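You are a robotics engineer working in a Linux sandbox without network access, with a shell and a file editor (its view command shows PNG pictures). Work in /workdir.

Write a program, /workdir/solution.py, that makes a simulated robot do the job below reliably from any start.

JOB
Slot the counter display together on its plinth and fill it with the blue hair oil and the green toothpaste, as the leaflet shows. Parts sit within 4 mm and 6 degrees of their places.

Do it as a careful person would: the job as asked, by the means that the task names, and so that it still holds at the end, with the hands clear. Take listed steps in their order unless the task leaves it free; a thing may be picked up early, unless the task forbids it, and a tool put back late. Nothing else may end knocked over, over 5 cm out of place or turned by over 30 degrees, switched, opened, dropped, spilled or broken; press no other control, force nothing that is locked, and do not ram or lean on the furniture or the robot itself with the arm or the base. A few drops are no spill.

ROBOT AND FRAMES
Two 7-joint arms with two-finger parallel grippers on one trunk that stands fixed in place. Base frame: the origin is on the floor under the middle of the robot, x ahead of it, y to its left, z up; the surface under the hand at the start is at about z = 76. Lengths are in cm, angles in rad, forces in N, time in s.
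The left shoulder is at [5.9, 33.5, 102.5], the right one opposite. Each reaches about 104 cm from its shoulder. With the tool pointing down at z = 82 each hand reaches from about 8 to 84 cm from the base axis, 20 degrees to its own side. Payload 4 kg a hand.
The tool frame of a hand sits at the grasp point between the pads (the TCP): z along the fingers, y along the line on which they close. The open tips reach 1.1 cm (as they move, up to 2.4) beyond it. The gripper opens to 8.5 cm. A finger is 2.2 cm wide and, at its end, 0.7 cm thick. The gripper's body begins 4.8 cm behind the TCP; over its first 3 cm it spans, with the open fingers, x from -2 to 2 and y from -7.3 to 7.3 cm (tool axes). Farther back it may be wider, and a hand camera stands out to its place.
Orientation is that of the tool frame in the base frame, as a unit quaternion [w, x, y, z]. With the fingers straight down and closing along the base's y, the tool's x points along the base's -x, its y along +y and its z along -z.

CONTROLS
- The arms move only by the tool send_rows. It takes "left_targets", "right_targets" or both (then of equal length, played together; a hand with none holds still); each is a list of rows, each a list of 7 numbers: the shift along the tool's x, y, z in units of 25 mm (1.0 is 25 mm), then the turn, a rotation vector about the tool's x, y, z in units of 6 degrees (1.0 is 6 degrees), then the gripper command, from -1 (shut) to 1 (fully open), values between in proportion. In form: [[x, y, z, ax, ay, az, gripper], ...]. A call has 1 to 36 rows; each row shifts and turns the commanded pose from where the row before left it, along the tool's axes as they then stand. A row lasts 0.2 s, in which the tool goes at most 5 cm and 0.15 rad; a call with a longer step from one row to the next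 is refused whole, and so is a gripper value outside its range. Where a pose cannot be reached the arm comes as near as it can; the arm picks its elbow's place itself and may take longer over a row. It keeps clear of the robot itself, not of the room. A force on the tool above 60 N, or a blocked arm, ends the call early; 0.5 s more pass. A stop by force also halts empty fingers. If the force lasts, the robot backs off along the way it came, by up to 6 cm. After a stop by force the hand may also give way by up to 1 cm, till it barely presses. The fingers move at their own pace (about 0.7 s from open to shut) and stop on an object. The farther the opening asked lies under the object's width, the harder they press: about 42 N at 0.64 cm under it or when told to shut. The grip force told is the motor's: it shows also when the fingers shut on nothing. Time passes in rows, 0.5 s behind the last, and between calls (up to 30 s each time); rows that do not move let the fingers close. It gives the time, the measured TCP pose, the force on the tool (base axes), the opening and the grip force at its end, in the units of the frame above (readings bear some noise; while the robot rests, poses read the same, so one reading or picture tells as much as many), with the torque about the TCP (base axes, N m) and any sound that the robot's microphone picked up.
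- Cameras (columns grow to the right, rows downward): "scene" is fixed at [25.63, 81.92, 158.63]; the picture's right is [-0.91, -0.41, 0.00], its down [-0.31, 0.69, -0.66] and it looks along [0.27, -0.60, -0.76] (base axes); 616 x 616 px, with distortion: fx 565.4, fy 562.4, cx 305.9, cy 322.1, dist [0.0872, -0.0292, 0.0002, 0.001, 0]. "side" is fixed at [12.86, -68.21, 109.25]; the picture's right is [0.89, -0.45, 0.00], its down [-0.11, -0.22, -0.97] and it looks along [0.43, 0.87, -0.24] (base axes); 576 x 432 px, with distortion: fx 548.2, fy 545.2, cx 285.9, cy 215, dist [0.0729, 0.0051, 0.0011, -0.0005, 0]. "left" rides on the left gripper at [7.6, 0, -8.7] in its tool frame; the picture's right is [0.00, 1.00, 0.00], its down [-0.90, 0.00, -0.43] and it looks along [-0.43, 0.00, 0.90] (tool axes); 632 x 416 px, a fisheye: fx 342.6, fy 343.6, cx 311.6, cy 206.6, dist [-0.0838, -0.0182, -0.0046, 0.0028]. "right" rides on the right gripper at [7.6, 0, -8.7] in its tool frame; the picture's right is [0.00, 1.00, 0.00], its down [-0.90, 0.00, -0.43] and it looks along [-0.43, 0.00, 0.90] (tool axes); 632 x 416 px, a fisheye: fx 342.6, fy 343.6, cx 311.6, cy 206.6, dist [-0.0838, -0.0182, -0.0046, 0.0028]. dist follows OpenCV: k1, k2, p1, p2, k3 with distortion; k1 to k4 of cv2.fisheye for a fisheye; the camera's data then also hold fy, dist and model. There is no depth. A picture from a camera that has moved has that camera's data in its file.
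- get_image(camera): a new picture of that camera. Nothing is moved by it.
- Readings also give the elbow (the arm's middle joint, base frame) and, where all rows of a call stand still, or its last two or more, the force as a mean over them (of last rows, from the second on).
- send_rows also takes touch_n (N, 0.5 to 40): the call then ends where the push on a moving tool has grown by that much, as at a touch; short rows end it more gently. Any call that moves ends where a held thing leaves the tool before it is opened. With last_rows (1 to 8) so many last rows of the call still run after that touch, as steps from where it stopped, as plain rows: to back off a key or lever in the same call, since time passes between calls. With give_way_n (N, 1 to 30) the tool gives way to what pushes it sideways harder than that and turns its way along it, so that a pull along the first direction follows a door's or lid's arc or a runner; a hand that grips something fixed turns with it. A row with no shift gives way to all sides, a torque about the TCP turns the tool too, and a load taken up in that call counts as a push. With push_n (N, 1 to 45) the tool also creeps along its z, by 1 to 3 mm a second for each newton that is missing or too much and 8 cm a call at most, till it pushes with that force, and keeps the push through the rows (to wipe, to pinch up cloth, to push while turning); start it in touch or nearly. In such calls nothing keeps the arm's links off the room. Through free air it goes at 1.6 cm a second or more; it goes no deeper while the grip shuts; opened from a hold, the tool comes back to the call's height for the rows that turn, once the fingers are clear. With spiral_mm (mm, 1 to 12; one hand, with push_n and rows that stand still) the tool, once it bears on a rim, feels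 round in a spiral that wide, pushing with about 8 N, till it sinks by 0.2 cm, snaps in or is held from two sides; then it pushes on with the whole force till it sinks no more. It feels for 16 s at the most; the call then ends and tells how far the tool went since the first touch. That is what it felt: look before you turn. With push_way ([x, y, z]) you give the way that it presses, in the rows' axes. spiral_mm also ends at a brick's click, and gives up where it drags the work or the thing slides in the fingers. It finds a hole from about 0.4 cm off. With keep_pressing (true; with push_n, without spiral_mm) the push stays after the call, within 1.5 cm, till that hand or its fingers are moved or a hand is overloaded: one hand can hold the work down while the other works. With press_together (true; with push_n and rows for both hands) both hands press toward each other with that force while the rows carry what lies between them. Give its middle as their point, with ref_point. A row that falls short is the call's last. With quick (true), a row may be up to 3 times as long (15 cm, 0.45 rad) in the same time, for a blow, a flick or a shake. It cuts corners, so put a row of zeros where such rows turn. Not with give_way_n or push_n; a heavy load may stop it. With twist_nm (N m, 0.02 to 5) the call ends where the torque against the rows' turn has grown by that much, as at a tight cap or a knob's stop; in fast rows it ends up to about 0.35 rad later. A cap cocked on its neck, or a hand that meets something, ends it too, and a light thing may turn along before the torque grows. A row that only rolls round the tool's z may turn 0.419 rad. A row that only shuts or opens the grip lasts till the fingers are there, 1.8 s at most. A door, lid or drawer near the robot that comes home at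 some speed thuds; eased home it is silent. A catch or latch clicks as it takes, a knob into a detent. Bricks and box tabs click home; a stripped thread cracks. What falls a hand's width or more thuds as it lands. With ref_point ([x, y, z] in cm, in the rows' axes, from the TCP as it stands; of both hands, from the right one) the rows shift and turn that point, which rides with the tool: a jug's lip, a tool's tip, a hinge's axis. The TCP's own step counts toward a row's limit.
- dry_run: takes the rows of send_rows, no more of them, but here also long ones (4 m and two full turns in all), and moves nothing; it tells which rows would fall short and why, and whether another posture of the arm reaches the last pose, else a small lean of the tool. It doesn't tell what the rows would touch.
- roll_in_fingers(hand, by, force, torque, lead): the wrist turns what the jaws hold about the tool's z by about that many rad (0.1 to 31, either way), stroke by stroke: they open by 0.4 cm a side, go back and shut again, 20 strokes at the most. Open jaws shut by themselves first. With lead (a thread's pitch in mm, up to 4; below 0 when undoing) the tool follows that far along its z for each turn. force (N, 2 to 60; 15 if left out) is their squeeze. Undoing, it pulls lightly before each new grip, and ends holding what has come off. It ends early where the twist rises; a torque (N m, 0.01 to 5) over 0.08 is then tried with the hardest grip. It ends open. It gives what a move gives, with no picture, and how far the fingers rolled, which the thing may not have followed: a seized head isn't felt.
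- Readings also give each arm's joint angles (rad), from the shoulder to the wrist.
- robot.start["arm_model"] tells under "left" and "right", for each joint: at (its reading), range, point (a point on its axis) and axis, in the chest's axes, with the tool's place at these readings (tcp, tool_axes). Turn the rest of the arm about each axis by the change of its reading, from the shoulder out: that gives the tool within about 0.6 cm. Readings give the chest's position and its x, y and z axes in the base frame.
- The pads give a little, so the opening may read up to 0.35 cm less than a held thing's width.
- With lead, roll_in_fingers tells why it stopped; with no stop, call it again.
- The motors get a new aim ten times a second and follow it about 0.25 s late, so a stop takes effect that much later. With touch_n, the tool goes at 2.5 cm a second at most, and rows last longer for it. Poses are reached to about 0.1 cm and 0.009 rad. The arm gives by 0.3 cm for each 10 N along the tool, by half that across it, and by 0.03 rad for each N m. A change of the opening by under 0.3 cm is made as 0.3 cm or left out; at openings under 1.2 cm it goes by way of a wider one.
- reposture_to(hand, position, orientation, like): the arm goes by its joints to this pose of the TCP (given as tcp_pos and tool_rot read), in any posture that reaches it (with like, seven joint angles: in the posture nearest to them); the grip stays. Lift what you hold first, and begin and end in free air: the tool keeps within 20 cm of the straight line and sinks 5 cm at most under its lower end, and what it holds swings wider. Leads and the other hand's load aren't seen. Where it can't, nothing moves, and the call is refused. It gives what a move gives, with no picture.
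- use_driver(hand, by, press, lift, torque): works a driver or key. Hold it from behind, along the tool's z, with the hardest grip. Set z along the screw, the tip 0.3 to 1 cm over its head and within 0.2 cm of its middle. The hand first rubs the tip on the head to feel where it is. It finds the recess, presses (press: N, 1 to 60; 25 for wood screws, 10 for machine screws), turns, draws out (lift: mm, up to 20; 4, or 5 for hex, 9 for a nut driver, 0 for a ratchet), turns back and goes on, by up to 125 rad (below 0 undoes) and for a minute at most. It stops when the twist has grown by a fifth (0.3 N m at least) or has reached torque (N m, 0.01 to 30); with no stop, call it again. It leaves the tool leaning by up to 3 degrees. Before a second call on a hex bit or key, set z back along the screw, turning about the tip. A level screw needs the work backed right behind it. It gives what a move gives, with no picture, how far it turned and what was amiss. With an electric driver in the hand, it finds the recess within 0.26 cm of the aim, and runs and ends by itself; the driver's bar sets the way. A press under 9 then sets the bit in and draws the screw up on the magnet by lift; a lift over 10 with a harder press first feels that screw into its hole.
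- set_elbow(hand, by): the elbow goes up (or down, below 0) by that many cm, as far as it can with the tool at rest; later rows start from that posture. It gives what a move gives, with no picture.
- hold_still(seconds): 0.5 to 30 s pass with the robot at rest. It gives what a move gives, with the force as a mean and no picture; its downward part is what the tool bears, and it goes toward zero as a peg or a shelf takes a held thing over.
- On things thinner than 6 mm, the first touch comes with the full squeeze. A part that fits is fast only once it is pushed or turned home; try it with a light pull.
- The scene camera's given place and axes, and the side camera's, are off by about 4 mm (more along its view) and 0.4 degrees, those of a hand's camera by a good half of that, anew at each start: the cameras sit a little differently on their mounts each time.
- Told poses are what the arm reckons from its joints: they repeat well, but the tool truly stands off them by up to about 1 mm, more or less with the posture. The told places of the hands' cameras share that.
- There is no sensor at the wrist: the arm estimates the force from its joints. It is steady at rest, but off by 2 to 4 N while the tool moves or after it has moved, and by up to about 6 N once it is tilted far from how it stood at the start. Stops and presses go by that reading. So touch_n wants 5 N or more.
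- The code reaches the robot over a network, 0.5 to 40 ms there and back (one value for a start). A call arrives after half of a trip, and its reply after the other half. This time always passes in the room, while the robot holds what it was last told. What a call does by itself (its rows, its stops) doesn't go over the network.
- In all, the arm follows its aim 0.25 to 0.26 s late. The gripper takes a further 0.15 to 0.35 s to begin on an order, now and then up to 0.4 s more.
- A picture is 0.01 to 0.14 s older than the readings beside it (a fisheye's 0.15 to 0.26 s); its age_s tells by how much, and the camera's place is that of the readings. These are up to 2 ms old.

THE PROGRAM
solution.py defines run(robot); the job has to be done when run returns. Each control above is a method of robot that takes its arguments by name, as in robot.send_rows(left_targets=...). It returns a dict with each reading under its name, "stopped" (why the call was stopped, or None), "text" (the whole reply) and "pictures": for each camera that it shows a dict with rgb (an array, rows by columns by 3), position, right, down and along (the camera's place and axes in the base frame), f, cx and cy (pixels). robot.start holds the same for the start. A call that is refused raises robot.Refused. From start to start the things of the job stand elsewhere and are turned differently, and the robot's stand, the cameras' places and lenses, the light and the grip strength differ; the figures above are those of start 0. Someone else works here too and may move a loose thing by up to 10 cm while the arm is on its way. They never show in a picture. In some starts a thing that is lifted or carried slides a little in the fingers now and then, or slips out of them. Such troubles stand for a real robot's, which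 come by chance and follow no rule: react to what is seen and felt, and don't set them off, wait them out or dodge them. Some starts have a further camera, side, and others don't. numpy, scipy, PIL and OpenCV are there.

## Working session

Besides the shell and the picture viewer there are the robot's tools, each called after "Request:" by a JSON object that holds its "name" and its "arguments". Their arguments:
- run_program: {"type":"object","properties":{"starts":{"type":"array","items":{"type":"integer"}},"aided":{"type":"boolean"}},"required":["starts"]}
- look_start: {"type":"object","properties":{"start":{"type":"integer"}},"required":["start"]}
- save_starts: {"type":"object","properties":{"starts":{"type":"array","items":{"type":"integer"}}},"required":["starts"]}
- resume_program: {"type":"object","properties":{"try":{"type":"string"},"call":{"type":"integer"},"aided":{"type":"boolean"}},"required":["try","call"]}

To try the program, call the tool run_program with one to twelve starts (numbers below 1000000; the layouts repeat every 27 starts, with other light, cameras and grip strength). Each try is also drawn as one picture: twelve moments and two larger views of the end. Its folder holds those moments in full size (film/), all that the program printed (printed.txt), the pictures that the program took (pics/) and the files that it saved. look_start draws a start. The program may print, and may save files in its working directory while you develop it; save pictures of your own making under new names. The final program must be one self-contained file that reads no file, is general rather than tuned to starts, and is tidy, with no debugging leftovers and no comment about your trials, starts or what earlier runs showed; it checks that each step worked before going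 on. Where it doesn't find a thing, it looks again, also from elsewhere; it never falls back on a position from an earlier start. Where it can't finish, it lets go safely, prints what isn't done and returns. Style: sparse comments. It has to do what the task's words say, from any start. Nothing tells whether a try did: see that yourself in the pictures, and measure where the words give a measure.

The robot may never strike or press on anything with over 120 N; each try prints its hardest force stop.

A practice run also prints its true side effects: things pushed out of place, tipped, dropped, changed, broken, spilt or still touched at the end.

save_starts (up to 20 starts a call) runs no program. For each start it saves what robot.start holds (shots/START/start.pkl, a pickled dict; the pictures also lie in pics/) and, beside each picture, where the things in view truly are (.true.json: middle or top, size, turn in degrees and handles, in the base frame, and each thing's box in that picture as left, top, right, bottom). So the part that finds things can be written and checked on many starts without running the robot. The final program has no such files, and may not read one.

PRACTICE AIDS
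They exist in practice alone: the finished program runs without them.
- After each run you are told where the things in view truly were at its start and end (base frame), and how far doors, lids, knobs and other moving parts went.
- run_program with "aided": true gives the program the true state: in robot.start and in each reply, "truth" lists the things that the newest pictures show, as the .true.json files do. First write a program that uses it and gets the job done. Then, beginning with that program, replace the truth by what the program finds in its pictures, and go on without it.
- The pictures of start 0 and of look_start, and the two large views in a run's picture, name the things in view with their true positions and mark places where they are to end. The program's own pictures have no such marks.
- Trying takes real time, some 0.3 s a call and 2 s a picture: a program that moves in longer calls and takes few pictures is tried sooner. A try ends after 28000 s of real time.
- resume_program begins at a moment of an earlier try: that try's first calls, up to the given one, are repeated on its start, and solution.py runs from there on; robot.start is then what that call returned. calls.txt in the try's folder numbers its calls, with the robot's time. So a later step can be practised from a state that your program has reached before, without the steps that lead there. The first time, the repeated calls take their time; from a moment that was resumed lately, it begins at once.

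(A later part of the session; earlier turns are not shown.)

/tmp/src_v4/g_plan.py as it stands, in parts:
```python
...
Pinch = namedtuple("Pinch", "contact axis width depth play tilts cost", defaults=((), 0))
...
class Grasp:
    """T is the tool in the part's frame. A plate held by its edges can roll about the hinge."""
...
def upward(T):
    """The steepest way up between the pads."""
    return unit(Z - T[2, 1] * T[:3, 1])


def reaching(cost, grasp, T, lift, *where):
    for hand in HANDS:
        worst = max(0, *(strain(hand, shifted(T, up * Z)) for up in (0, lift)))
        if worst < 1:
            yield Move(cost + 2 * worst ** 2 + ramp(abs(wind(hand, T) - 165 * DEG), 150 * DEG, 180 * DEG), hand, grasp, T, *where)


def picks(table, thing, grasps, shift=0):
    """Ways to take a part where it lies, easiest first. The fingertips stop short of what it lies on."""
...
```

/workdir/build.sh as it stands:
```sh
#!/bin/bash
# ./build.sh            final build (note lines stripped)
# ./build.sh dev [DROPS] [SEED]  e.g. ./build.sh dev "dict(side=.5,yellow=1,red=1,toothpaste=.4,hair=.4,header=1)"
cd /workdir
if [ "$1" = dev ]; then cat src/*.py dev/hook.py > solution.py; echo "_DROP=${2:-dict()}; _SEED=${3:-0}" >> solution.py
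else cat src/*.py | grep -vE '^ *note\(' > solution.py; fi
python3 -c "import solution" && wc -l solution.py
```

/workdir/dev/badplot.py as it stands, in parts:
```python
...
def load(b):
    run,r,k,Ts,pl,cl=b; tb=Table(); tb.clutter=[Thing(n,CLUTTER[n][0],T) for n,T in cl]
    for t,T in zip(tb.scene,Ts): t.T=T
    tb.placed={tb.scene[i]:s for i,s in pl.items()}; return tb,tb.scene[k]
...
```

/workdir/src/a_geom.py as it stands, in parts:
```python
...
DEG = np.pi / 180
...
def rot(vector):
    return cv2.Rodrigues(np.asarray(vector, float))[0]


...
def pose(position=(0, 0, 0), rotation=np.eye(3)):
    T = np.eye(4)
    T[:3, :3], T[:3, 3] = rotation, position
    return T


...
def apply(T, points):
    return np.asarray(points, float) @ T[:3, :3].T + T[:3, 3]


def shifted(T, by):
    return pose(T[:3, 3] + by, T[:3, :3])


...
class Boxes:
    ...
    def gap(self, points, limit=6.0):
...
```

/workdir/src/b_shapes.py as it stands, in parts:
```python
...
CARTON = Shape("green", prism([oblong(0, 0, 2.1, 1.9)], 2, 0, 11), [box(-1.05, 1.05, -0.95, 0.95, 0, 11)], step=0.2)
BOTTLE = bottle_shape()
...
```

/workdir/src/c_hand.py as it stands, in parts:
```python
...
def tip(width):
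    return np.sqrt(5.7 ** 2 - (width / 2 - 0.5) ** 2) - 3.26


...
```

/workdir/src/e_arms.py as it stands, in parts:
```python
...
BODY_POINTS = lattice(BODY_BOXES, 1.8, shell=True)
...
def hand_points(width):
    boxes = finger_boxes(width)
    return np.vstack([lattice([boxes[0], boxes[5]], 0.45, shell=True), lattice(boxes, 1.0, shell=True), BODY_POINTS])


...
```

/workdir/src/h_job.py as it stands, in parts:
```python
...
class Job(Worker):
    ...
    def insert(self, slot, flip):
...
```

```bash
cd /workdir && sed -n 331,600p src/h_job.py; cat dev/hook.py
```

```text
        if stopped and apart(arms.tool(hand), free)[0] < 3.2:
            arms.line(hand, start, 0.7)
            self.release()
            raise Trouble(f"could not lift the {thing.name}", thing)

    def release(self):
        (hand, _, grasp), self.hold = self.hold, None
        self.arms.grip(hand, grasp.loose)
        self.arms.line(hand, shifted(self.arms.aim[hand], 5.5 * upward(self.arms.aim[hand])), 0.8)

    def measure_load(self, views):
        """Finds the part in the fingers, where it may have slid; false if it is not seen there."""
        hand, thing, grasp = self.hold
        tool, before, hinge = self.arms.tool(hand), thing.T, grasp.hinge @ grasp.T[:3, :3]
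        pads = tool @ pose((0, 0, tip(grasp.width) - 1.2), rot(np.arctan2(hinge[0], hinge[2]) * Y))

        def fit(spread, favour, x=0, z=0, angle=0, twist=0):
            slid = pads @ nudge(np.array([x, 0, z, 0, angle, 0]))
            thing.T = slid @ inv(pads) @ before @ pose(rotation=rot(twist * Z))
            load = self.table.fit([thing], views, np.r_[spread, 1.5 * spread[4] if hinge.any() else 0.012], slid)
            backing = (load.backing[::2].mean() + load.backing[::2].min()) / 2
            return backing * (1 if favour else ramp(load.shown, 0, 60)) - 0.3 * self.table.overlap(thing) + favour, thing.T

        fits = [fit(FIRM, 0.13), fit(SLID, 0.1)]
        if max(worth for worth, _ in fits) < 0.86:
            fits += [fit(SLID, 0, *start) for start in itertools.product((-0.8, 0.8), (-1.2, 0, 1.2, 2.4), np.arange(-36, 37, 12) * DEG)]
            fits += [fit(SLID, 0.05, twist=twist * DEG) for twist in range(-30, 31, 5) if thing.shape is BOTTLE]
        best, thing.T = max(fits, key=lambda fit: fit[0])
        note("load", offset(pads, thing.T @ inv(before) @ pads), [w for w, _ in fits[:2]], [max(w for w, _ in fits[2:])] if fits[2:] else "", thing=thing, views=views)
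        if best > 0.6:
            self.hold = Hold(hand, thing, grasp.at(inv(thing.T) @ tool))
        self.carry()
        return best > 0.6

    def inspect(self, cameras):
        """Measures the display and the held part, as the working hand sees them."""
        table, (hand, thing, _) = self.table, self.hold
        views = self.views(hand, *cameras)
        for sag in sags(views[1:]):
            sag.spread = sag.spread * 2
        if not table.confirm(table.display, views, NUDGED, cameras=sags(views[1:])):
            if not table.find_display(views + self.views(*set(self.fixed) - set(cameras))):
                raise Trouble("the display is not where it was", table.plinth)
        if not self.measure_load(views):
            raise Trouble(f"lost sight of the {thing.name} in the fingers", thing)
        bearers = [Body([b], [0.06, 0.06, 0.02, 0.002, 0.01 if b.shape is PANEL else 0.002, 0.006]) for b in table.bearers(thing.shape)]
        if bearers:
            settle(bearers, views, table.scene)
            note("bearers", [(offset(b.expected, b.T), b.support) for b in bearers])

    def lower(self, top, bottom):
        """Takes the held part from over its seat down till it touches; gives its height there."""
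        arms, (hand, thing, grasp) = self.arms, self.hold
        foot = apply(inv(grasp.T), [thing.shape.lo, thing.shape.hi * [1, 1, 0]])
        arms.line(hand, top, 0.5)
        arms.trim(hand, top, foot)
        self.carry()
        near = shifted(bottom, 0.35 * Z)
        way = near[:3, 3] - top[:3, 3]
        start, drop = arms.aim[hand], -way[2]
        steps = [d for d in np.r_[np.arange(0.12, 1, 0.12), np.arange(1.1, drop, 0.3)] if d < drop] + [drop]
        if not arms.follow(hand, [shifted(start, way * d / drop) for d in steps], touch_n=7):
            if drop > 3:
                arms.trim(hand, near, foot)
            if not arms.presses(hand):
                arms.line(hand, shifted(arms.aim[hand], -2 * Z), 0.1, touch_n=6)
        self.carry()
        return arms.tool(hand)[2, 3] - bottom[2, 3]

    def insert(self, slot, flip):
        table, arms = self.table, self.arms
        hand, thing, _ = self.hold
        shape, depth = thing.shape, DEPTH[thing.shape]

        def tool_at(height, x=0, y=0, twist=0):
            return table.seat(shape, slot) @ pose((x, y, height), rot(twist * Z)) @ flip @ self.hold.grasp.T

        def feel_in(asides):
            height, play = depth, np.r_[table.play(shape, slot), 0]
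            for aside in asides:
                height = self.lower(tool_at(height + 0.4, *aside), tool_at(0, *(0.6 * aside + play)))
                note("down", aside, height, arms.force(hand), thing=thing)
                if height < max(0.4, (depth - 1) / 2):
                    if shape in (CARTON, BOTTLE):      # the touch tells their height better than the pictures do
                        self.hold = Hold(hand, thing, self.hold.grasp.at(shifted(self.hold.grasp.T, height * Z)))
                    self.inspect(cameras)
                    note("seated?", offset(table.seat(shape, slot) @ flip, thing.T))
                    return table.sits(thing, slot, 1.15)
            return False

        forward = -{YELLOW: 1.8, RED: 1.0}.get(shape, 0)
        obstacles, planned = table.obstacles(thing), tool_at(0)
        hull = apply(table.seat(shape, slot), shape.hull + forward * Y)
        heights = sorted(depth + np.array([3, 4.5, 6.5, 8.5]), key=lambda h: -obstacles.gap(hull + h * Z, 1.95))
        if not any(self.travel(hand, tool_at(height, y=forward)) for height in heights):
            raise Trouble(f"the {hand} hand did not get to the display", thing)
        cameras = self.watch(tool_at(depth + 0.7)[:3, 3] - arms.aim[hand][:3, 3])
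        for asides in feelers(shape):
            self.inspect(cameras)
            distance, angle = apart(planned, tool_at(0))
            if distance > 1.2 or angle > 5 * DEG:
                return
            level = tool_at(depth + 0.7)
            over = shifted(level, max(arms.aim[hand][2, 3] - level[2, 3] - 1.5, 0) * Z)
            touched = arms.follow(hand, glide(arms.aim[hand], over, step=0.5) + glide(over, level, step=0.5), touch_n=10)
            self.carry()
            note("entry", touched, thing=thing)
            if not touched:
                self.inspect(cameras)
                if feel_in(asides):
                    return self.leave(slot, cameras)
            arms.line(hand, shifted(arms.aim[hand], max(level[2, 3] - arms.aim[hand][2, 3] + 1, 1.5) * Z), 0.5)
        raise Trouble(f"the {thing.name} does not go in", thing)

    def leave(self, slot, cameras):
        table = self.table
        hand, thing, _ = self.hold
        self.release()
        thing.T = pose((*thing.T[:2, 3], table.seat(thing.shape, slot)[2, 3]), rot(heading(thing.T[:3, 0]) * Z))
        table.placed[thing] = slot
        if not (table.confirm([thing], self.views(hand, *cameras), [0.07, 0.07, 0.02, 0.003, 0.005, 0.008]) and table.sits(thing, slot)):
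            raise Trouble(f"the {thing.name} did not stay in its place", thing)
        note("PLACED", thing.name, slot, thing=thing)

    def hand_over(self, goals):
        table, arms = self.table, self.arms
        giver, thing, grasp = self.hold
        hand, obstacles = other_hand(giver), table.obstacles(thing)
        for _, taker in itertools.islice(takers(giver, grasp, goals), 8):
            options = []
            for T in meetings(table, giver, grasp, taker):
                poses = {giver: T @ grasp.T, hand: T @ taker.T @ pose(-6 * Z)}
                points = np.vstack([apply(T, thing.shape.hull), *(apply(P, hand_points(8.5)) for P in poses.values())])
                if all(P[2, 2] < -0.3 and strain(h, P) < 0.7 for h, P in poses.items()) and obstacles.gap(points) > 3:
                    options.append((len(options) / 10 + sum(3 * ramp(abs(wind(h, P) - 165 * DEG), 150 * DEG, 180 * DEG) for h, P in poses.items()), poses))
            for _, poses in sorted(options, key=lambda option: option[0])[:3]:
                self.park(hand)
                note("meet", hand, taker.contact, taker.T[:3, 2], taker.seats, poses[giver][:3, 3], poses[giver][:3, 2], poses[hand][:3, 2])
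                if not (self.travel(giver, poses[giver]) and self.open_wide(hand, poses[hand])):
                    continue
                views = self.views(hand, giver, *self.fixed)
                if not self.measure_load(views):
                    raise Trouble(f"lost sight of the {thing.name} in the fingers", thing)
                table.confirm([thing], views, np.repeat([0.1, 0.01], 3), pose(thing.middle), sags(views[1:]))
                T = thing.T @ taker.T
                distance, angle = apart(poses[hand] @ pose(6 * Z), T)
                if distance > 1.5 or angle > 8 * DEG or distance > 0.5 and not self.hold.grasp.leaves_room(taker):
                    return self.park(hand)
                if arms.reaches(hand, glide(arms.aim[hand], T)):
                    self.hold = Hold(hand, thing, self.take(hand, thing, taker, -T[:3, 2]))
                    arms.grip(giver, grasp.open)
                    arms.line(giver, arms.aim[giver] @ pose(-7 * Z), 1.0)
                    return self.park(giver)
        raise Trouble(f"the hands cannot pass the {thing.name} on", thing)

    def deliver(self):
        """Sets the held part into the display, or passes it to the other hand if this grasp cannot."""
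        table, arms = self.table, self.arms
        hand, thing, grasp = self.hold
        slots = table.free_slots(thing.shape)
        for slot in slots:
            for put in sorted(puts(table, thing, slot, [grasp], 0.2), key=lambda put: put.cost + 0.15 * abs(wind(hand, put.T) - arms.wound(hand))):
                over = shifted(put.T, (DEPTH[thing.shape] + 3) * Z)
                way = glide(arms.aim[hand], over, turn_between(hand, arms.aim[hand], arms.wound(hand), over))
                if put.hand == hand and arms.reaches(hand, way + [put.T]):
                    return self.insert(slot, put.flip)
        self.hand_over(puts(table, thing, slots[0], GRASPS[thing.shape]))

    def set_down(self):
        """Puts the held part back into its stand, or else flat on the freest spot of the table."""
        table, arms = self.table, self.arms
        self.measure_load(self.views(self.hold.hand, *self.watch()))
        hand, thing, grasp = self.hold
        shape, (kit, place) = thing.shape, table.homes[thing]
        R = rot(-lean_and_yaw(arms.aim[hand])[0]) @ thing.T[:3, :3]
        up = max((*R.T, *-R.T), key=lambda way: way[2])
        flat = pose(rotation=rot(unit(np.cross(up, Z)) * np.arccos(min(up[2], 1))) @ R) @ pose(-shape.middle)
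        hull, obstacles = apply(flat, shape.hull), table.obstacles(thing)
        spots = table.rng.dirichlet([0.5] * len(table.kits), 200) @ [k.stand.T[:3, 3] for k in table.kits] - hull[:, 2].min() * Z
        goals = [kit.stand.T @ place @ flip for flip in flips(shape) if grasp.seats]
        goals += [shifted(flat, spot) for spot in sorted(spots, key=lambda spot: -obstacles.gap(hull + spot + 3 * Z))[:30:3]]
        self.park(other_hand(hand))
        any(self.travel(hand, shifted(goal @ grasp.T, 5 * Z)) for goal in goals)
        height = apply(thing.T, shape.hull)[:, 2].min() - TABLE
        arms.line(hand, shifted(arms.aim[hand], -(height + 0.3) * Z), 0.25, touch_n=6)
        self.carry()
        self.release()

    def recover(self, thing):
        table = self.table
        doubts = [thing]
        if self.hold:
            doubts.append(self.hold.thing)
            self.set_down()
        for hand in HANDS:
            self.park(hand)
        views = self.views(*self.fixed)
        for thing in set(doubts) - {table.plinth}:
            self.locate(thing, views)
        self.review(views)

    def step(self, vary):
        for hand in filter(self.arms.twisted, HANDS):
            self.park(hand)
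        if not self.hold:
            self.passes = 0
            return self.fetch(self.table.next_step(), vary)
        self.passes += 1
        if self.passes > 7:
            raise Trouble(f"could not bring the {self.hold.thing.name} to its place", self.hold.thing)
        self.deliver()

    def work(self):
        table, doubt, last, spent = self.table, None, None, np.zeros(len(self.table.parts) + 1)
        self.survey()
        while spent.max() < 36:
            spent[len(table.placed)] += 1
            try:
                if doubt:
                    self.recover(doubt)
                    doubt = None
                elif table.next_step():
                    self.step(0.1 * max(spent[len(table.placed)] - 8, 0))
                else:
                    self.recover(table.plinth)
                    if not table.next_step():
                        return
            except (Trouble, ValueError, self.robot.Refused) as trouble:
                note("TROUBLE", trouble)
                spent[len(table.placed)] += 2
                doubt = getattr(trouble, "thing", None) or doubt or (table.plinth if str(trouble) == last else None)
                last = str(trouble)
        raise Trouble("too many setbacks")

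    def finish(self):
        steps = [self.set_down] * bool(self.hold) + [partial(self.park, hand) for hand in HANDS]
        for step in steps:
            try:
                step()
            except (Trouble, self.robot.Refused) as trouble:
                print(trouble)


def run(robot):
    job = Job(robot)
    try:
        job.work()
    except Exception as trouble:
        note("STOP", trouble)
        missing = [thing.name for thing in job.table.parts if thing not in job.table.placed]
        print(f"Stopped: {trouble}. Not in place: {', '.join(missing) or 'nothing'}.")
    job.finish()


# ======== development logging
import pickle as _pk, time as _tm, traceback as _tb
np.set_printoptions(precision=3, suppress=True, linewidth=250)
_TN={'display plinth':PLINTH,'blue side panel':PANEL,'red shelf':RED,'yellow shelf':YELLOW,'header card':HEADER,'blue hair oil bottle':BOTTLE,'green toothpaste carton':CARTON}
import re as _re
def _fmt(x):
    if isinstance(x,(float,np.floating)): return f'{x:.2f}'.replace('0.','.',int(abs(x)<1))
    if isinstance(x,np.ndarray) and x.shape==(6,): return '<'+' '.join(map(_fmt,x[:3]))+'|'+' '.join(f'{v/DEG:.1f}' for v in x[3:])+'>'
    if isinstance(x,(list,tuple,np.ndarray)): return '['+' '.join(map(_fmt,x))+']'
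    x=_re.sub('; the commanded pose now.*','',str(x))
    return _re.sub(r'stopped in row (\d+) \((\w+) hand\): the force on the tool changed by as much as was asked',r'touch@\1',x)
class _Spy:
    def __init__(s,r):
        s.r=r; s.start=r.start; s.Refused=r.Refused; s.calls=[('start',{},s.strip(r.start))]; s.truth=r.start.get('truth') or []; s.n=0; s.clock=0
        s.f=open('log.txt','w'); s.t0=_tm.time(); s.pics=0; s.first=list(s.truth); s.last=s.truth
    def strip(s,d):
        d=dict(d); d['pictures']={k:{a:b for a,b in v.items() if a!='rgb'} for k,v in d.get('pictures',{}).items()}; return d
    def log(s,*a):
        print(f'[{s.n} t{s.clock:.0f} p{s.pics}]',*map(_fmt,a),file=s.f,flush=True)
    def __getattr__(s,name):
        def call(**k):
            try: d=getattr(s.r,name)(**k)
            except s.r.Refused as e:
                s.log('REFUSED',name,str(e)[:200]); s.calls.append((name,k,None)); raise
            s.n+=1; s.pics+=name=='get_image'; s.clock=d.get('clock',s.clock); s.calls.append((name,k,s.strip(d)))
            if d.get('truth'): s.truth=d['truth']
            if d.get('stopped') and 'as was asked' not in d['stopped']: s.log('STOPPED',name,d['stopped'])
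            if name=='dry_run' and 'short' in d['text']: s.log('dry',d['text'][:170])
            for key in d:
                if 'sound' in key or 'heard' in key: s.log('SOUND',d[key])
            return d
        return call
_J=[None]; _TR=[]
def _true(thing):
    tr=_J[0].robot.truth
    if isinstance(tr,dict): tr=tr['things']
    c=[t for t in tr if _TN.get(t['name']) is thing.shape]
    return min(c,key=lambda t:np.linalg.norm(t['centre']-thing.middle)) if c and thing.T is not None else None
def _vs(thing):
    t=_true(thing)
    if not t: return ''
    return f"| T {' '.join(map(str,t['centre']))} y{t['yaw']:.0f} t{t['tilt']} d{_fmt(thing.middle-t['centre'])} {(heading(thing.T[:3,0])/DEG-t['yaw']+90)%180-90:.1f}"+(f" myt{np.arccos(thing.T[2,2])/DEG:.0f}" if t['tilt']>6 else '')
def note(*a,thing=None,views=None,**_):
    job=_J[0]; job.robot.log(*a,_vs(thing) if thing else ''); tb=job.table
    if a[0]=='calibrated':
        for t in (tb.plinth,tb.panels[0],tb.red,tb.header,tb.cartons[0]): job.robot.log('  ',t.name,_vs(t))
    if a[0] in ('TROUBLE','STOP') and not isinstance(a[1],Trouble): job.robot.log(_tb.format_exc()); print('EXC',_tb.format_exc()[-300:])
    if a[0]=='TROUBLE': print(f'{job.robot.n}:',str(a[1])[:90])
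    if a[0] in ('loose','TROUBLE') and 'Replay' not in type(job.robot.r).__name__:
        _pk.dump(dict(T=[t.T for t in tb.scene],clutter=[(t.shape.boxes,t.T) for t in tb.clutter],placed={tb.scene.index(t):s for t,s in tb.placed.items()},
            mounts={n:m.T for n,m in job.mounts.items()},thing=tb.scene.index(thing) if thing else None,spot=a[1] if a[0]=='loose' else None,
            views=[v.n for v in views or []],hold=job.hold and (job.hold.hand,tb.scene.index(job.hold.thing),job.hold.grasp.T)),open(f'state_{job.robot.n}.pkl','wb'))
        _pk.dump(job.robot.calls,open('calls.pkl','wb'))
    if a[0]=='PLACED': _TR.clear()
    if a[0]=='TROUBLE':
        _TR.append(str(a[1]))
        if _TR.count(_TR[-1])>=3 and 'slipped' not in _TR[-1]: raise RuntimeError('3 times')
    if 'Replay' in type(job.robot.r).__name__: job.robot.r.on_note(job,job.robot.n,a,thing,views)
_vi=View.__init__
def _view_init(s,*a): _vi(s,*a); s.n=(len(_J[0].robot.calls)-1 if _J[0] else 0,s.name)
View.__init__=_view_init
_ji=Job.__init__
def _job_init(s,robot):
    _ji(s,robot); _J[0]=s
    rng=np.random.default_rng(int(abs(robot.start['left_tcp_pos'][0])*1000+abs(robot.start['pictures']['left']['cx'])*10)+_SEED); follow=s.arms.follow
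    todo={t for t in s.table.parts if rng.random()<_DROP.get(t.name.split()[0],0)}
    def dropping(hand,poses,**k):
        if s.hold and s.hold.hand==hand and s.hold.thing in todo and len(poses)>10 and not k:
            todo.discard(s.hold.thing); n=int(rng.integers(1,len(poses)-2)); follow(hand,poses[:n]); jaw=s.arms.jaw[hand]
            s.arms.jaw[hand]=s.hold.grasp.open; follow(hand,poses[n:n+4]); s.arms.grip(hand,jaw); s.arms.rest(); robot.log('FORCED DROP',s.hold.thing.name,n,len(poses)); return 'dropped'
        return follow(hand,poses,**k)
    s.arms.follow=dropping
Job.__init__=_job_init
def _final():
    job=_J[0]; tb=job.table; p=_true(tb.plinth)
    if not p: return
    P=pose((*p['centre'][:2],TABLE),rot(p['yaw']*DEG*Z))
    if P[:3,0]@tb.plinth.T[:3,0]<0: P=P@HALF_TURN
    out=[]
    for t,slot in tb.placed.items():
        x,y,z={PANEL:(slot*SPAN,0,.6),YELLOW:(0,1.7,7.2),RED:(0,-3.4,5.2),CARTON:(slot*PITCH,1.7,2.2),BOTTLE:(slot*PITCH,-3.4,2.2),HEADER:(0,5.1,13.1)}[t.shape]
        q=_true(t); out.append((np.linalg.norm(apply(P,np.array([x,y,z])+t.shape.middle)-q['centre']),np.hypot((q['yaw']-p['yaw']+90)%180-90,q['tilt'])))
    job.robot.log('FINAL',out); print('placed',len(out),'worst',_fmt(np.max(out,0)) if out else '')
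_run=run
def run(robot):
    spy=_Spy(robot)
    try:
        _run(spy); _final()
    except Exception:
        spy.log(_tb.format_exc()); print('CRASH',_tb.format_exc()[-100:])
    finally:
        spy.log('END real',_tm.time()-spy.t0,'cpu',_tm.process_time())
        if 'Replay' not in type(robot).__name__: _pk.dump(spy.calls,open('calls.pkl','wb'))
```

```bash
cd /workdir && rm -rf /tmp/src_v5 && cp -r src /tmp/src_v5 && ./build.sh && python3 -m pyflakes solution.py; grep -n "note" solution.py
```

```text
1850 solution.py
565:    """Draws the bodies, and the given camera errors, to the nearest edges, and notes how well they then fit."""
python3.13: No module named pyflakes
```

Request:
{"name": "run_program", "arguments": {"starts": [42,45]}}

```text
start 42: the program ran to its end; ended at 1028 s after 660 calls; force stops 0; side effects: none; picture: runs/020_start42/film.png
truly, at the start (base frame, cm): display plinth middle [58.3, 20.4, 77.1], turned -79.0 degrees; blue side panel middle [57.4, 53.9, 84.8], turned -67.0 degrees; blue side panel middle [60.6, 46.5, 84.8], turned -67.0 degrees; red shelf middle [47.4, -9.6, 77.8], turned -83.0 degrees; yellow shelf middle [54.9, -8.6, 77.8], turned -83.0 degrees; header card middle [41.8, 45.4, 80.2], turned -95.0 degrees; blue hair oil bottle middle [63.8, 1.2, 81.8], turned -88.0 degrees; green toothpaste carton middle [69.8, 1.5, 82.1], turned -88.0 degrees; blue hair oil bottle middle [64.0, -3.6, 81.8], turned -88.0 degrees; green toothpaste carton middle [70.0, -3.3, 82.1], turned -88.0 degrees; blue hair oil bottle middle [64.2, -8.4, 81.8], turned -88.0 degrees; green toothpaste carton middle [70.2, -8.1, 82.1], turned -88.0 degrees; blue hair oil bottle middle [64.4, -13.2, 81.8], turned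 -88.0 degrees; green toothpaste carton middle [70.4, -12.9, 82.1], turned -88.0 degrees; blue hair oil bottle middle [64.6, -18.0, 81.8], turned -88.0 degrees; green toothpaste carton middle [70.6, -17.7, 82.1], turned -88.0 degrees
truly, at the end (base frame, cm): display plinth middle [58.4, 20.4, 77.1], turned -79.0 degrees; blue side panel middle [56.3, 31.0, 84.8], turned -79.0 degrees; blue side panel middle [60.5, 9.8, 84.8], turned -79.0 degrees; red shelf middle [55.1, 19.7, 81.4], turned -79.0 degrees; yellow shelf middle [60.0, 20.7, 83.4], turned -78.0 degrees; header card middle [63.4, 21.4, 92.8], turned -79.0 degrees; blue hair oil bottle middle [53.6, 27.1, 83.4], turned -79.0 degrees; green toothpaste carton middle [58.5, 28.2, 83.7], turned -79.0 degrees; blue hair oil bottle middle [54.4, 23.4, 83.4], turned -79.0 degrees; green toothpaste carton middle [59.2, 24.5, 83.7], turned -78.0 degrees; blue hair oil bottle middle [55.0, 19.7, 83.4], turned -79.0 degrees; green toothpaste carton middle [60.0, 20.7, 83.7], turned -78.0 degrees; blue hair oil bottle middle [55.8, 16.0, 83.4], turned -78.0 degrees; green toothpaste carton middle [60.9, 17.0, 83.7], turned -78.0 degrees; blue hair oil bottle middle [56.6, 12.3, 83.4], turned -79.0 degrees; green toothpaste carton middle [61.6, 13.3, 83.7], turned -78.0 degrees

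start 45: the program ran to its end; ended at 1003 s after 668 calls; force stops 0; side effects: none; picture: runs/020_start45/film.png
truly, at the start (base frame, cm): display plinth middle [45.4, 21.8, 77.1], turned -172.0 degrees; blue side panel middle [47.3, 49.3, 84.8], turned -77.0 degrees; blue side panel middle [49.1, 41.5, 84.8], turned -77.0 degrees; red shelf middle [36.0, -5.6, 77.8], turned -90.0 degrees; yellow shelf middle [43.6, -5.7, 77.8], turned -90.0 degrees; header card middle [34.7, 45.5, 80.2], turned -87.0 degrees; blue hair oil bottle middle [54.6, -1.6, 81.8], turned -95.0 degrees; green toothpaste carton middle [60.6, -2.1, 82.1], turned -95.0 degrees; blue hair oil bottle middle [54.2, -6.3, 81.8], turned -95.0 degrees; green toothpaste carton middle [60.2, -6.9, 82.1], turned -95.0 degrees; blue hair oil bottle middle [53.8, -11.1, 81.8], turned -95.0 degrees; green toothpaste carton middle [59.8, -11.6, 82.1], turned -95.0 degrees; blue hair oil bottle middle [53.4, -15.9, 81.8], turned -95.0 degrees; green toothpaste carton middle [59.3, -16.4, 82.1], turned -95.0 degrees; blue hair oil bottle middle [53.0, -20.7, 81.8], turned -95.0 degrees; green toothpaste carton middle [58.9, -21.2, 82.1], turned -95.0 degrees
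truly, at the end (base frame, cm): display plinth middle [45.4, 21.8, 77.1], turned -172.0 degrees; blue side panel middle [56.1, 23.4, 84.8], turned 8.0 degrees; blue side panel middle [34.7, 20.4, 84.8], turned 8.0 degrees; red shelf middle [45.9, 18.5, 81.4], turned 8.0 degrees; yellow shelf middle [45.2, 23.5, 83.4], turned 8.0 degrees; header card middle [44.7, 27.0, 92.8], turned -172.0 degrees; blue hair oil bottle middle [53.4, 19.5, 83.4], turned 9.0 degrees; green toothpaste carton middle [52.7, 24.5, 83.7], turned 8.0 degrees; blue hair oil bottle middle [49.8, 19.0, 83.4], turned 8.0 degrees; green toothpaste carton middle [49.0, 24.1, 83.7], turned -172.0 degrees; blue hair oil bottle middle [46.0, 18.5, 83.4], turned 9.0 degrees; green toothpaste carton middle [45.2, 23.6, 83.7], turned 8.0 degrees; blue hair oil bottle middle [42.2, 18.0, 83.4], turned 8.0 degrees; green toothpaste carton middle [41.3, 22.9, 83.7], turned 8.0 degrees; blue hair oil bottle middle [38.4, 17.4, 83.4], turned 8.0 degrees; green toothpaste carton middle [37.7, 22.4, 83.7], turned 7.0 degrees
```

View /workdir/runs/020_start45/film.png

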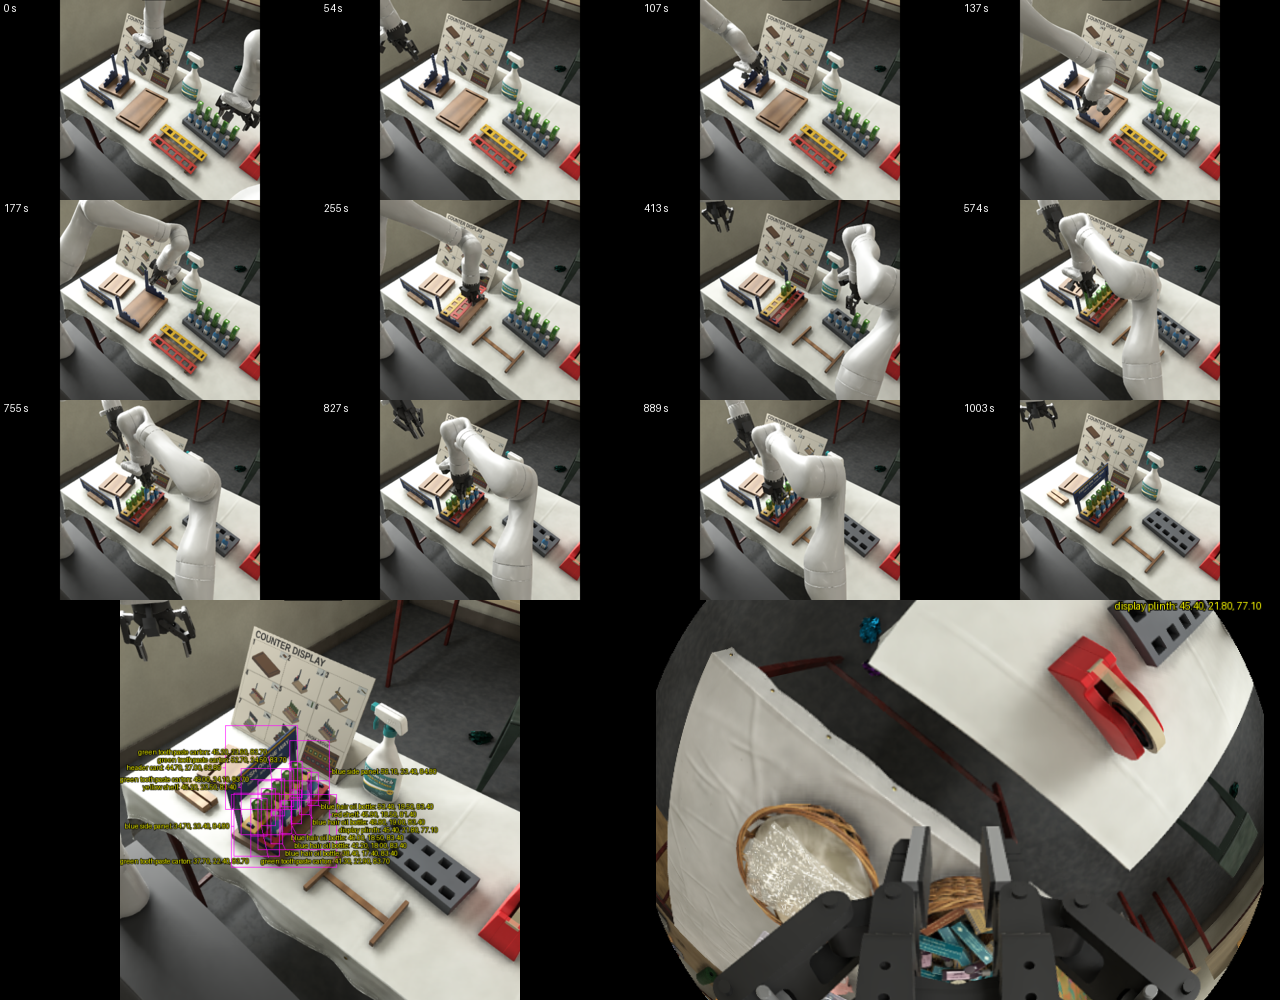

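```bash
cd /workdir; cat dev/mc.py; cat dev/badplot.py; cat dev/common.py; cat dev/ed.py; ls /tmp/*.pkl
```

```text
"""mc SHAPES N: share of random drop places with a plan"""
import sys,time,collections; sys.path.insert(0,'/workdir/dev')
from replay import *
class J(Job):
    def __init__(s,tb): s.table=tb
res=collections.defaultdict(collections.Counter); L=pickle.load(open('/tmp/leaf.pkl','rb')); want=sys.argv[1].split(','); N=int(sys.argv[2]); bad=[]
SN={PANEL:'panel',YELLOW:'yellow',RED:'red',CARTON:'carton',BOTTLE:'bottle',HEADER:'header'}
for i,(run,(n,cl)) in enumerate(L.items()):
    tb=state(run,n)['tb']; job=J(tb); tb.placed={}; tb.clutter=[Thing(k,CLUTTER[k][0],T) for k,T in cl]
    for k in tb.kits[1:]: k.put(k.stand.T)
    for step in tb.steps: step.sort(key=lambda t:-t.T[1,3])
    for step in tb.steps:
      for j,th in enumerate(step):
        sh=th.shape; slot=tb.free_slots(sh)[0]; seat=tb.seat(sh,slot); home=th.middle; ob=tb.obstacles(th); done=0; rng=np.random.default_rng([i,tb.parts.index(th)])
        rest=[(t,t.T) for t in step[j+1:]] if sh is not PANEL else []
        for (t,_),sl in zip(rest,tb.free_slots(sh)): t.T=tb.seat(sh,sl); tb.placed[t]=sl
        for _ in range(3000*(SN[sh] in want)):
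            if done>=N: break
            R=rot(rng.uniform(0,7)*Z)@{PANEL:rot(rng.choice([-1,1])*np.pi/2*Y),YELLOW:np.eye(3),RED:np.eye(3)}.get(sh,rot(np.pi/2*X))
            s=rng.random(); p=s*home+(1-s)*apply(seat,sh.middle)+rng.normal(0,6,3)
            T=pose(p,R)@pose(-sh.middle); T=shifted(T,(TABLE-apply(T,sh.points)[:,2].min())*Z)
            if ob.gap(apply(T,sh.hull))<-.01 or p[0]<tb.area[0,0]: continue
            th.T=T; done+=1; t=time.time()
            r='plan' if any(job.plans(th)) else 'notaker' if picks(tb,th,GRASPS[sh]) else 'drag' if any(True for _ in drags(tb,th)) else 'none'
            res[SN[sh]][r]+=1
            if r!='plan': bad.append((run,r,tb.scene.index(th),[t.T for t in tb.scene],{tb.scene.index(t):s for t,s in tb.placed.items()},cl))
        for t,T in rest: t.T=T; del tb.placed[t]
        th.T=seat; tb.placed[th]=slot
for k,v in res.items(): print(k,dict(v))
pickle.dump(bad,open(f'/tmp/bad_{want[0]}.pkl','wb'))
import sys; sys.path.insert(0,'/workdir/dev')
from replay import *
def load(b):
    run,r,k,Ts,pl,cl=b; tb=Table(); tb.clutter=[Thing(n,CLUTTER[n][0],T) for n,T in cl]
    for t,T in zip(tb.scene,Ts): t.T=T
    tb.placed={tb.scene[i]:s for i,s in pl.items()}; return tb,tb.scene[k]
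def plot(B):
    ims=[]
    for i,b in enumerate(B):
        tb,th=load(b); im=np.full((170,230,3),255,np.uint8); o=th.middle
        for t in tb.clutter+tb.scene[::-1]+[th]:
            for bx in t.boxes():
                p=lattice([bx],100); cv2.polylines(im,[cv2.convexHull(np.int32(np.c_[115-4*(p[:,1]-o[1]),85-4*(p[:,0]-o[0])]))],True,(255,0,0) if t is th else (0,0,0) if p[:,2].max()>81 else (170,170,170))
        cv2.putText(im,f'{i} {b[1]} {o[0]:.0f},{o[1]:.0f}',(2,165),0,.4,(0,0,255)); ims.append(np.pad(im,((1,1),(1,1),(0,0))))
    ims+=[0*ims[0]]*(-len(ims)%6); Image.fromarray(np.vstack([np.hstack(ims[i:i+6]) for i in range(0,len(ims),6)])).save('/tmp/o.png')
if __name__=='__main__': plot([b for n in sys.argv[1:] for b in pickle.load(open(f'/tmp/bad_{n}.pkl','rb'))][:24])
import sys,glob,json,pickle
sys.path.insert(0,'/workdir/dev')
import camlib
from camlib import load,montage,truth
from PIL import Image
for _f in sorted(glob.glob(__import__('os').environ.get('SRC','/workdir/src')+'/*.py')): exec(compile(open(_f).read(),_f,'exec'))
def note(*a,**k): pass
NAMES={'display plinth':PLINTH,'blue side panel':PANEL,'red shelf':RED,'yellow shelf':YELLOW,'header card':HEADER,'blue hair oil bottle':BOTTLE,'green toothpaste carton':CARTON}
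SN={PLINTH:'plinth',PANEL:'panel',RED:'red',YELLOW:'yellow',HEADER:'header',BOTTLE:'bottle',CARTON:'carton'}
def tpose(t): return pose([*t['centre'][:2],t['foot_top_z'][0]],rot(Z*t['yaw']*DEG))
np.set_printoptions(precision=3,suppress=True,linewidth=170)
def overlay(view,things,scene=None,k=2,crop=True):
    im=cv2.resize(np.asarray(view.data['rgb']),None,fx=k,fy=k,interpolation=cv2.INTER_CUBIC); allp=[]
    for t in things:
        if t.T is None or t.shape.colour is None: continue
        l=Outline(view,t.shape,t.T,Boxes(b for o in (scene or things) if o is not t for b in o.boxes()),4)
        if l.count<8: continue
        l.match(1.0); allp.append(l.uv)
        for p,m,tr in zip(l.uv,l.miss,l.trust):
            cv2.circle(im,tuple(np.round(((p+.5)*k-.5)*16).astype(int)),12,(0,255,0) if abs(m)<1 and tr>.3 else (255,0,255),-1,cv2.LINE_AA,4)
    if crop and allp:
        p=np.vstack(allp)*k; a=np.maximum(p.min(0)-30,0).astype(int); b=(p.max(0)+30).astype(int); im=im[a[1]:b[1],a[0]:b[0]]
    return im[::-1,::-1] if view.name in HANDS else im
def row(ims,f='/tmp/o.png'):
    h=max(i.shape[0] for i in ims)
    Image.fromarray(np.hstack([np.pad(i,((0,h-i.shape[0]),(0,4),(0,0))) for i in ims])).save(f)
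def rep(f,a,b,n=1):
    p='/workdir/src/'+[x for x in __import__('os').listdir('/workdir/src') if x.startswith(f)][0]
    s=open(p).read(); assert s.count(a)==n,(s.count(a),a[:80]); open(p,'w').write(s.replace(a,b))
def between(f,a,b,new):
    p='/workdir/src/'+[x for x in __import__('os').listdir('/workdir/src') if x.startswith(f)][0]
    s=open(p).read(); assert s.count(a)==1,(s.count(a),a); i=s.index(a); j=s.index(b,i+1) if b else len(s); open(p,'w').write(s[:i]+new+s[j:])
/tmp/bad_bottle.pkl
/tmp/bad_carton.pkl
/tmp/bad_yellow.pkl
/tmp/bot.pkl
/tmp/bottles.pkl
/tmp/cart.pkl
/tmp/leaf.pkl
```

```bash
cd /workdir && python3 dev/badplot.py carton bottle
```

```text
(no output)
```

View /tmp/o.png

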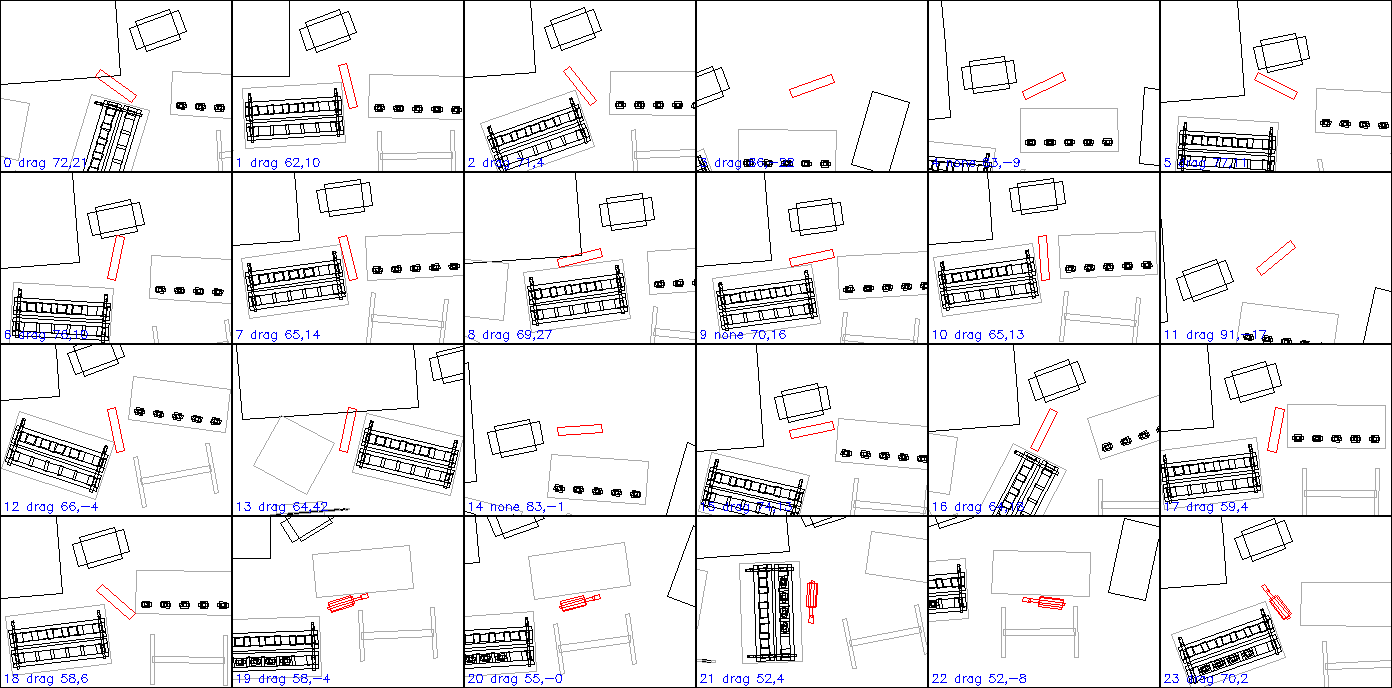

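```bash
cd /workdir && grep -h "gripped" runs/015_start*/log.txt | awk '{print $5,$6}' | sort | awk 'NR%4==0' | tr '\n' ';'; cat > /tmp/lean.py <<'E'
import sys,time; sys.path.insert(0,'/workdir/dev')
from badplot import *
def lean(shape,angles):
    out=[]
    for a in angles:
      for s in (1,-1):
        R=rot(s*a*DEG*Z); c,sn=np.cos(a*DEG),np.sin(a*DEG)
        if shape is CARTON: out+=[Pinch((0,0,z),R@ax,w*c+h*sn,1.0,1.0) for z in (1.4,3.4,5.5,7.6,9.6) for ax,w,h in ((X,2.1,1.9),(Y,1.9,2.1))]
        else: out+=[Pinch((0,0,9.6),R@ax,1.5,1.05,1.6) for ax in (X,Y)]+[Pinch((0,0,z),R@X,2.7*c+1.5*sn,1.2,1.0) for z in (1.7,5.2)]
    return [Grasp(shape,p,side,t) for p in out for side in (1,-1) for t in range(-165,181,15)]
for n,sh in (('carton',CARTON),('bottle',BOTTLE)):
    G=[lean(sh,[a]) for a in (8,15,22,30)]
    for i,b in enumerate(pickle.load(open(f'/tmp/bad_{n}.pkl','rb'))):
        tb,th=load(b); t=time.time()
        print(n,i,b[1],[len(picks(tb,th,g)) for g in G],round(time.time()-t,1))
E
python3 /tmp/lean.py
```

```text
.42 29.70;.59 25.10;.61 32.70;1.13 17.80;1.47 17.10;1.48 14.00;1.48 26.30;1.49 15.90;1.49 25.60;1.88 7.40;1.89 6.00;1.89 6.60;2.09 5.70;2.09 7.10;4.41 26.00;carton 0 drag [0, 0, 0, 0] 3.7
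carton 1 drag [0, 0, 0, 0] 3.0
carton 2 drag [0, 0, 0, 0] 3.1
carton 3 drag [0, 0, 0, 0] 0.9
carton 4 none [0, 0, 0, 0] 1.5
carton 5 drag [0, 0, 0, 0] 1.9
carton 6 drag [0, 0, 0, 0] 2.0
carton 7 drag [0, 0, 0, 0] 2.6
carton 8 drag [0, 0, 0, 0] 2.2
carton 9 none [0, 0, 0, 0] 2.6
carton 10 drag [0, 0, 0, 0] 3.8
carton 11 drag [0, 0, 0, 0] 1.0
carton 12 drag [0, 0, 0, 0] 2.8
carton 13 drag [0, 0, 0, 0] 3.0
carton 14 none [0, 0, 0, 0] 1.2
carton 15 drag [0, 0, 0, 0] 2.0
carton 16 drag [0, 0, 0, 0] 2.7
carton 17 drag [0, 0, 0, 0] 2.8
carton 18 drag [0, 0, 0, 0] 3.1
bottle 0 drag [0, 0, 0, 0] 1.3
bottle 1 drag [0, 0, 0, 0] 0.7
bottle 2 drag [0, 0, 0, 0] 2.0
bottle 3 drag [0, 0, 0, 0] 0.7
bottle 4 drag [0, 0, 0, 0] 1.9
bottle 5 drag [0, 0, 0, 0] 2.2
bottle 6 drag [0, 0, 0, 0] 1.6
bottle 7 drag [0, 0, 0, 0] 1.9
bottle 8 drag [0, 0, 0, 0] 2.0
bottle 9 drag [0, 0, 0, 0] 1.1
bottle 10 drag [0, 0, 0, 0] 2.2
bottle 11 drag [0, 0, 0, 0] 2.0
bottle 12 drag [0, 0, 0, 0] 0.5
bottle 13 drag [0, 0, 0, 0] 1.8
bottle 14 drag [0, 0, 0, 0] 1.7
```

```bash
cd /workdir && cat > /tmp/lean2.py <<'E'
import sys,time; sys.path.insert(0,'/workdir/dev')
from badplot import *
exec(open('/tmp/lean.py').read().split('for n,sh')[0])
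def picks2(table, thing, grasps, shift=0):
    obstacles, place, out = table.obstacles(thing), shifted(thing.T, shift), []
    for grasp in grasps:
        T, less = place @ grasp.T, 0
        if T[2, 2] > -0.55 or not grasp.possible: continue
        opening=grasp.loose
        tips = np.array([(x, y * (w / 2 + 0.7), tip(w)) for x in (-1.1, 1.1) for y in (-1, 1) for w in (grasp.width,opening)])
        for _ in range(2):
            less += max(0.04 - obstacles.gap(apply(T, tips - less * Z), 1), 0) / -T[2, 2]
        if less > grasp.depth+.3: continue
        T = T @ pose(-less * Z)
        body_gap = obstacles.gap(apply(T, BODY_POINTS), 3)
        gaps = [obstacles.gap(apply(T, hand_points(opening)) + up * upward(T), 1) for up in (0, 0.8, 2.5, 4)]
        if min(gaps) > 0.03 and body_gap > 0.8:
            out += [round(grasp.depth-less,1) for _ in reaching(0, grasp, T, 6)]
    return out
for n,sh in (('carton',CARTON),('bottle',BOTTLE)):
    G=[lean(sh,[a]) for a in (0,8,15,22,30)]
    for i,b in enumerate(pickle.load(open(f'/tmp/bad_{n}.pkl','rb'))):
        tb,th=load(b); t=time.time()
        print(n,i,b[1],[f'{len(p)}/{max(p):.1f}' if p else '-' for g in G for p in [picks2(tb,th,g)]])
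E
python3 /tmp/lean2.py
```

```text
carton 0 drag ['-', '1/0.4', '1/-0.2', '-', '-']
carton 1 drag ['-', '-', '3/0.4', '-', '1/-0.3']
carton 2 drag ['-', '-', '-', '-', '-']
carton 3 drag ['-', '-', '20/0.4', '26/0.1', '8/-0.3']
carton 4 none ['-', '-', '-', '14/0.1', '2/-0.3']
carton 5 drag ['2/0.4', '7/0.7', '2/0.4', '1/-0.2', '2/-0.3']
carton 6 drag ['-', '-', '1/0.4', '10/0.1', '2/-0.3']
carton 7 drag ['-', '-', '-', '-', '-']
carton 8 drag ['-', '-', '-', '-', '-']
carton 9 none ['-', '3/0.4', '2/0.1', '-', '-']
carton 10 drag ['-', '-', '-', '-', '-']
carton 11 drag ['-', '-', '1/-0.2', '6/-0.2', '6/-0.3']
carton 12 drag ['-', '5/0.7', '-', '1/-0.2', '-']
carton 13 drag ['-', '-', '22/0.4', '16/0.1', '5/-0.3']
carton 14 none ['-', '-', '6/-0.2', '15/0.1', '2/-0.3']
carton 15 drag ['-', '-', '-', '9/0.1', '-']
carton 16 drag ['-', '1/0.7', '10/0.4', '32/0.1', '20/-0.3']
carton 17 drag ['-', '-', '-', '-', '-']
carton 18 drag ['-', '-', '-', '-', '-']
bottle 0 drag ['-', '-', '-', '-', '-']
bottle 1 drag ['-', '-', '-', '2/-0.3', '4/-0.3']
bottle 2 drag ['-', '36/0.7', '48/0.5', '36/0.3', '12/0.0']
bottle 3 drag ['-', '-', '-', '-', '-']
bottle 4 drag ['-', '-', '-', '-', '-']
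bottle 5 drag ['-', '-', '-', '4/-0.0', '6/0.0']
bottle 6 drag ['-', '6/0.6', '4/0.3', '12/-0.0', '-']
bottle 7 drag ['-', '7/0.4', '10/0.5', '14/0.3', '12/0.0']
bottle 8 drag ['-', '-', '1/0.0', '9/-0.0', '-']
bottle 9 drag ['-', '-', '-', '1/-0.3', '4/-0.3']
bottle 10 drag ['-', '-', '-', '-', '4/0.0']
bottle 11 drag ['-', '2/-0.2', '11/0.2', '18/0.3', '12/0.0']
bottle 12 drag ['-', '-', '13/0.3', '12/-0.0', '4/0.0']
bottle 13 drag ['-', '-', '-', '4/-0.3', '-']
bottle 14 drag ['-', '6/0.7', '10/0.5', '4/0.3', '1/0.0']
```

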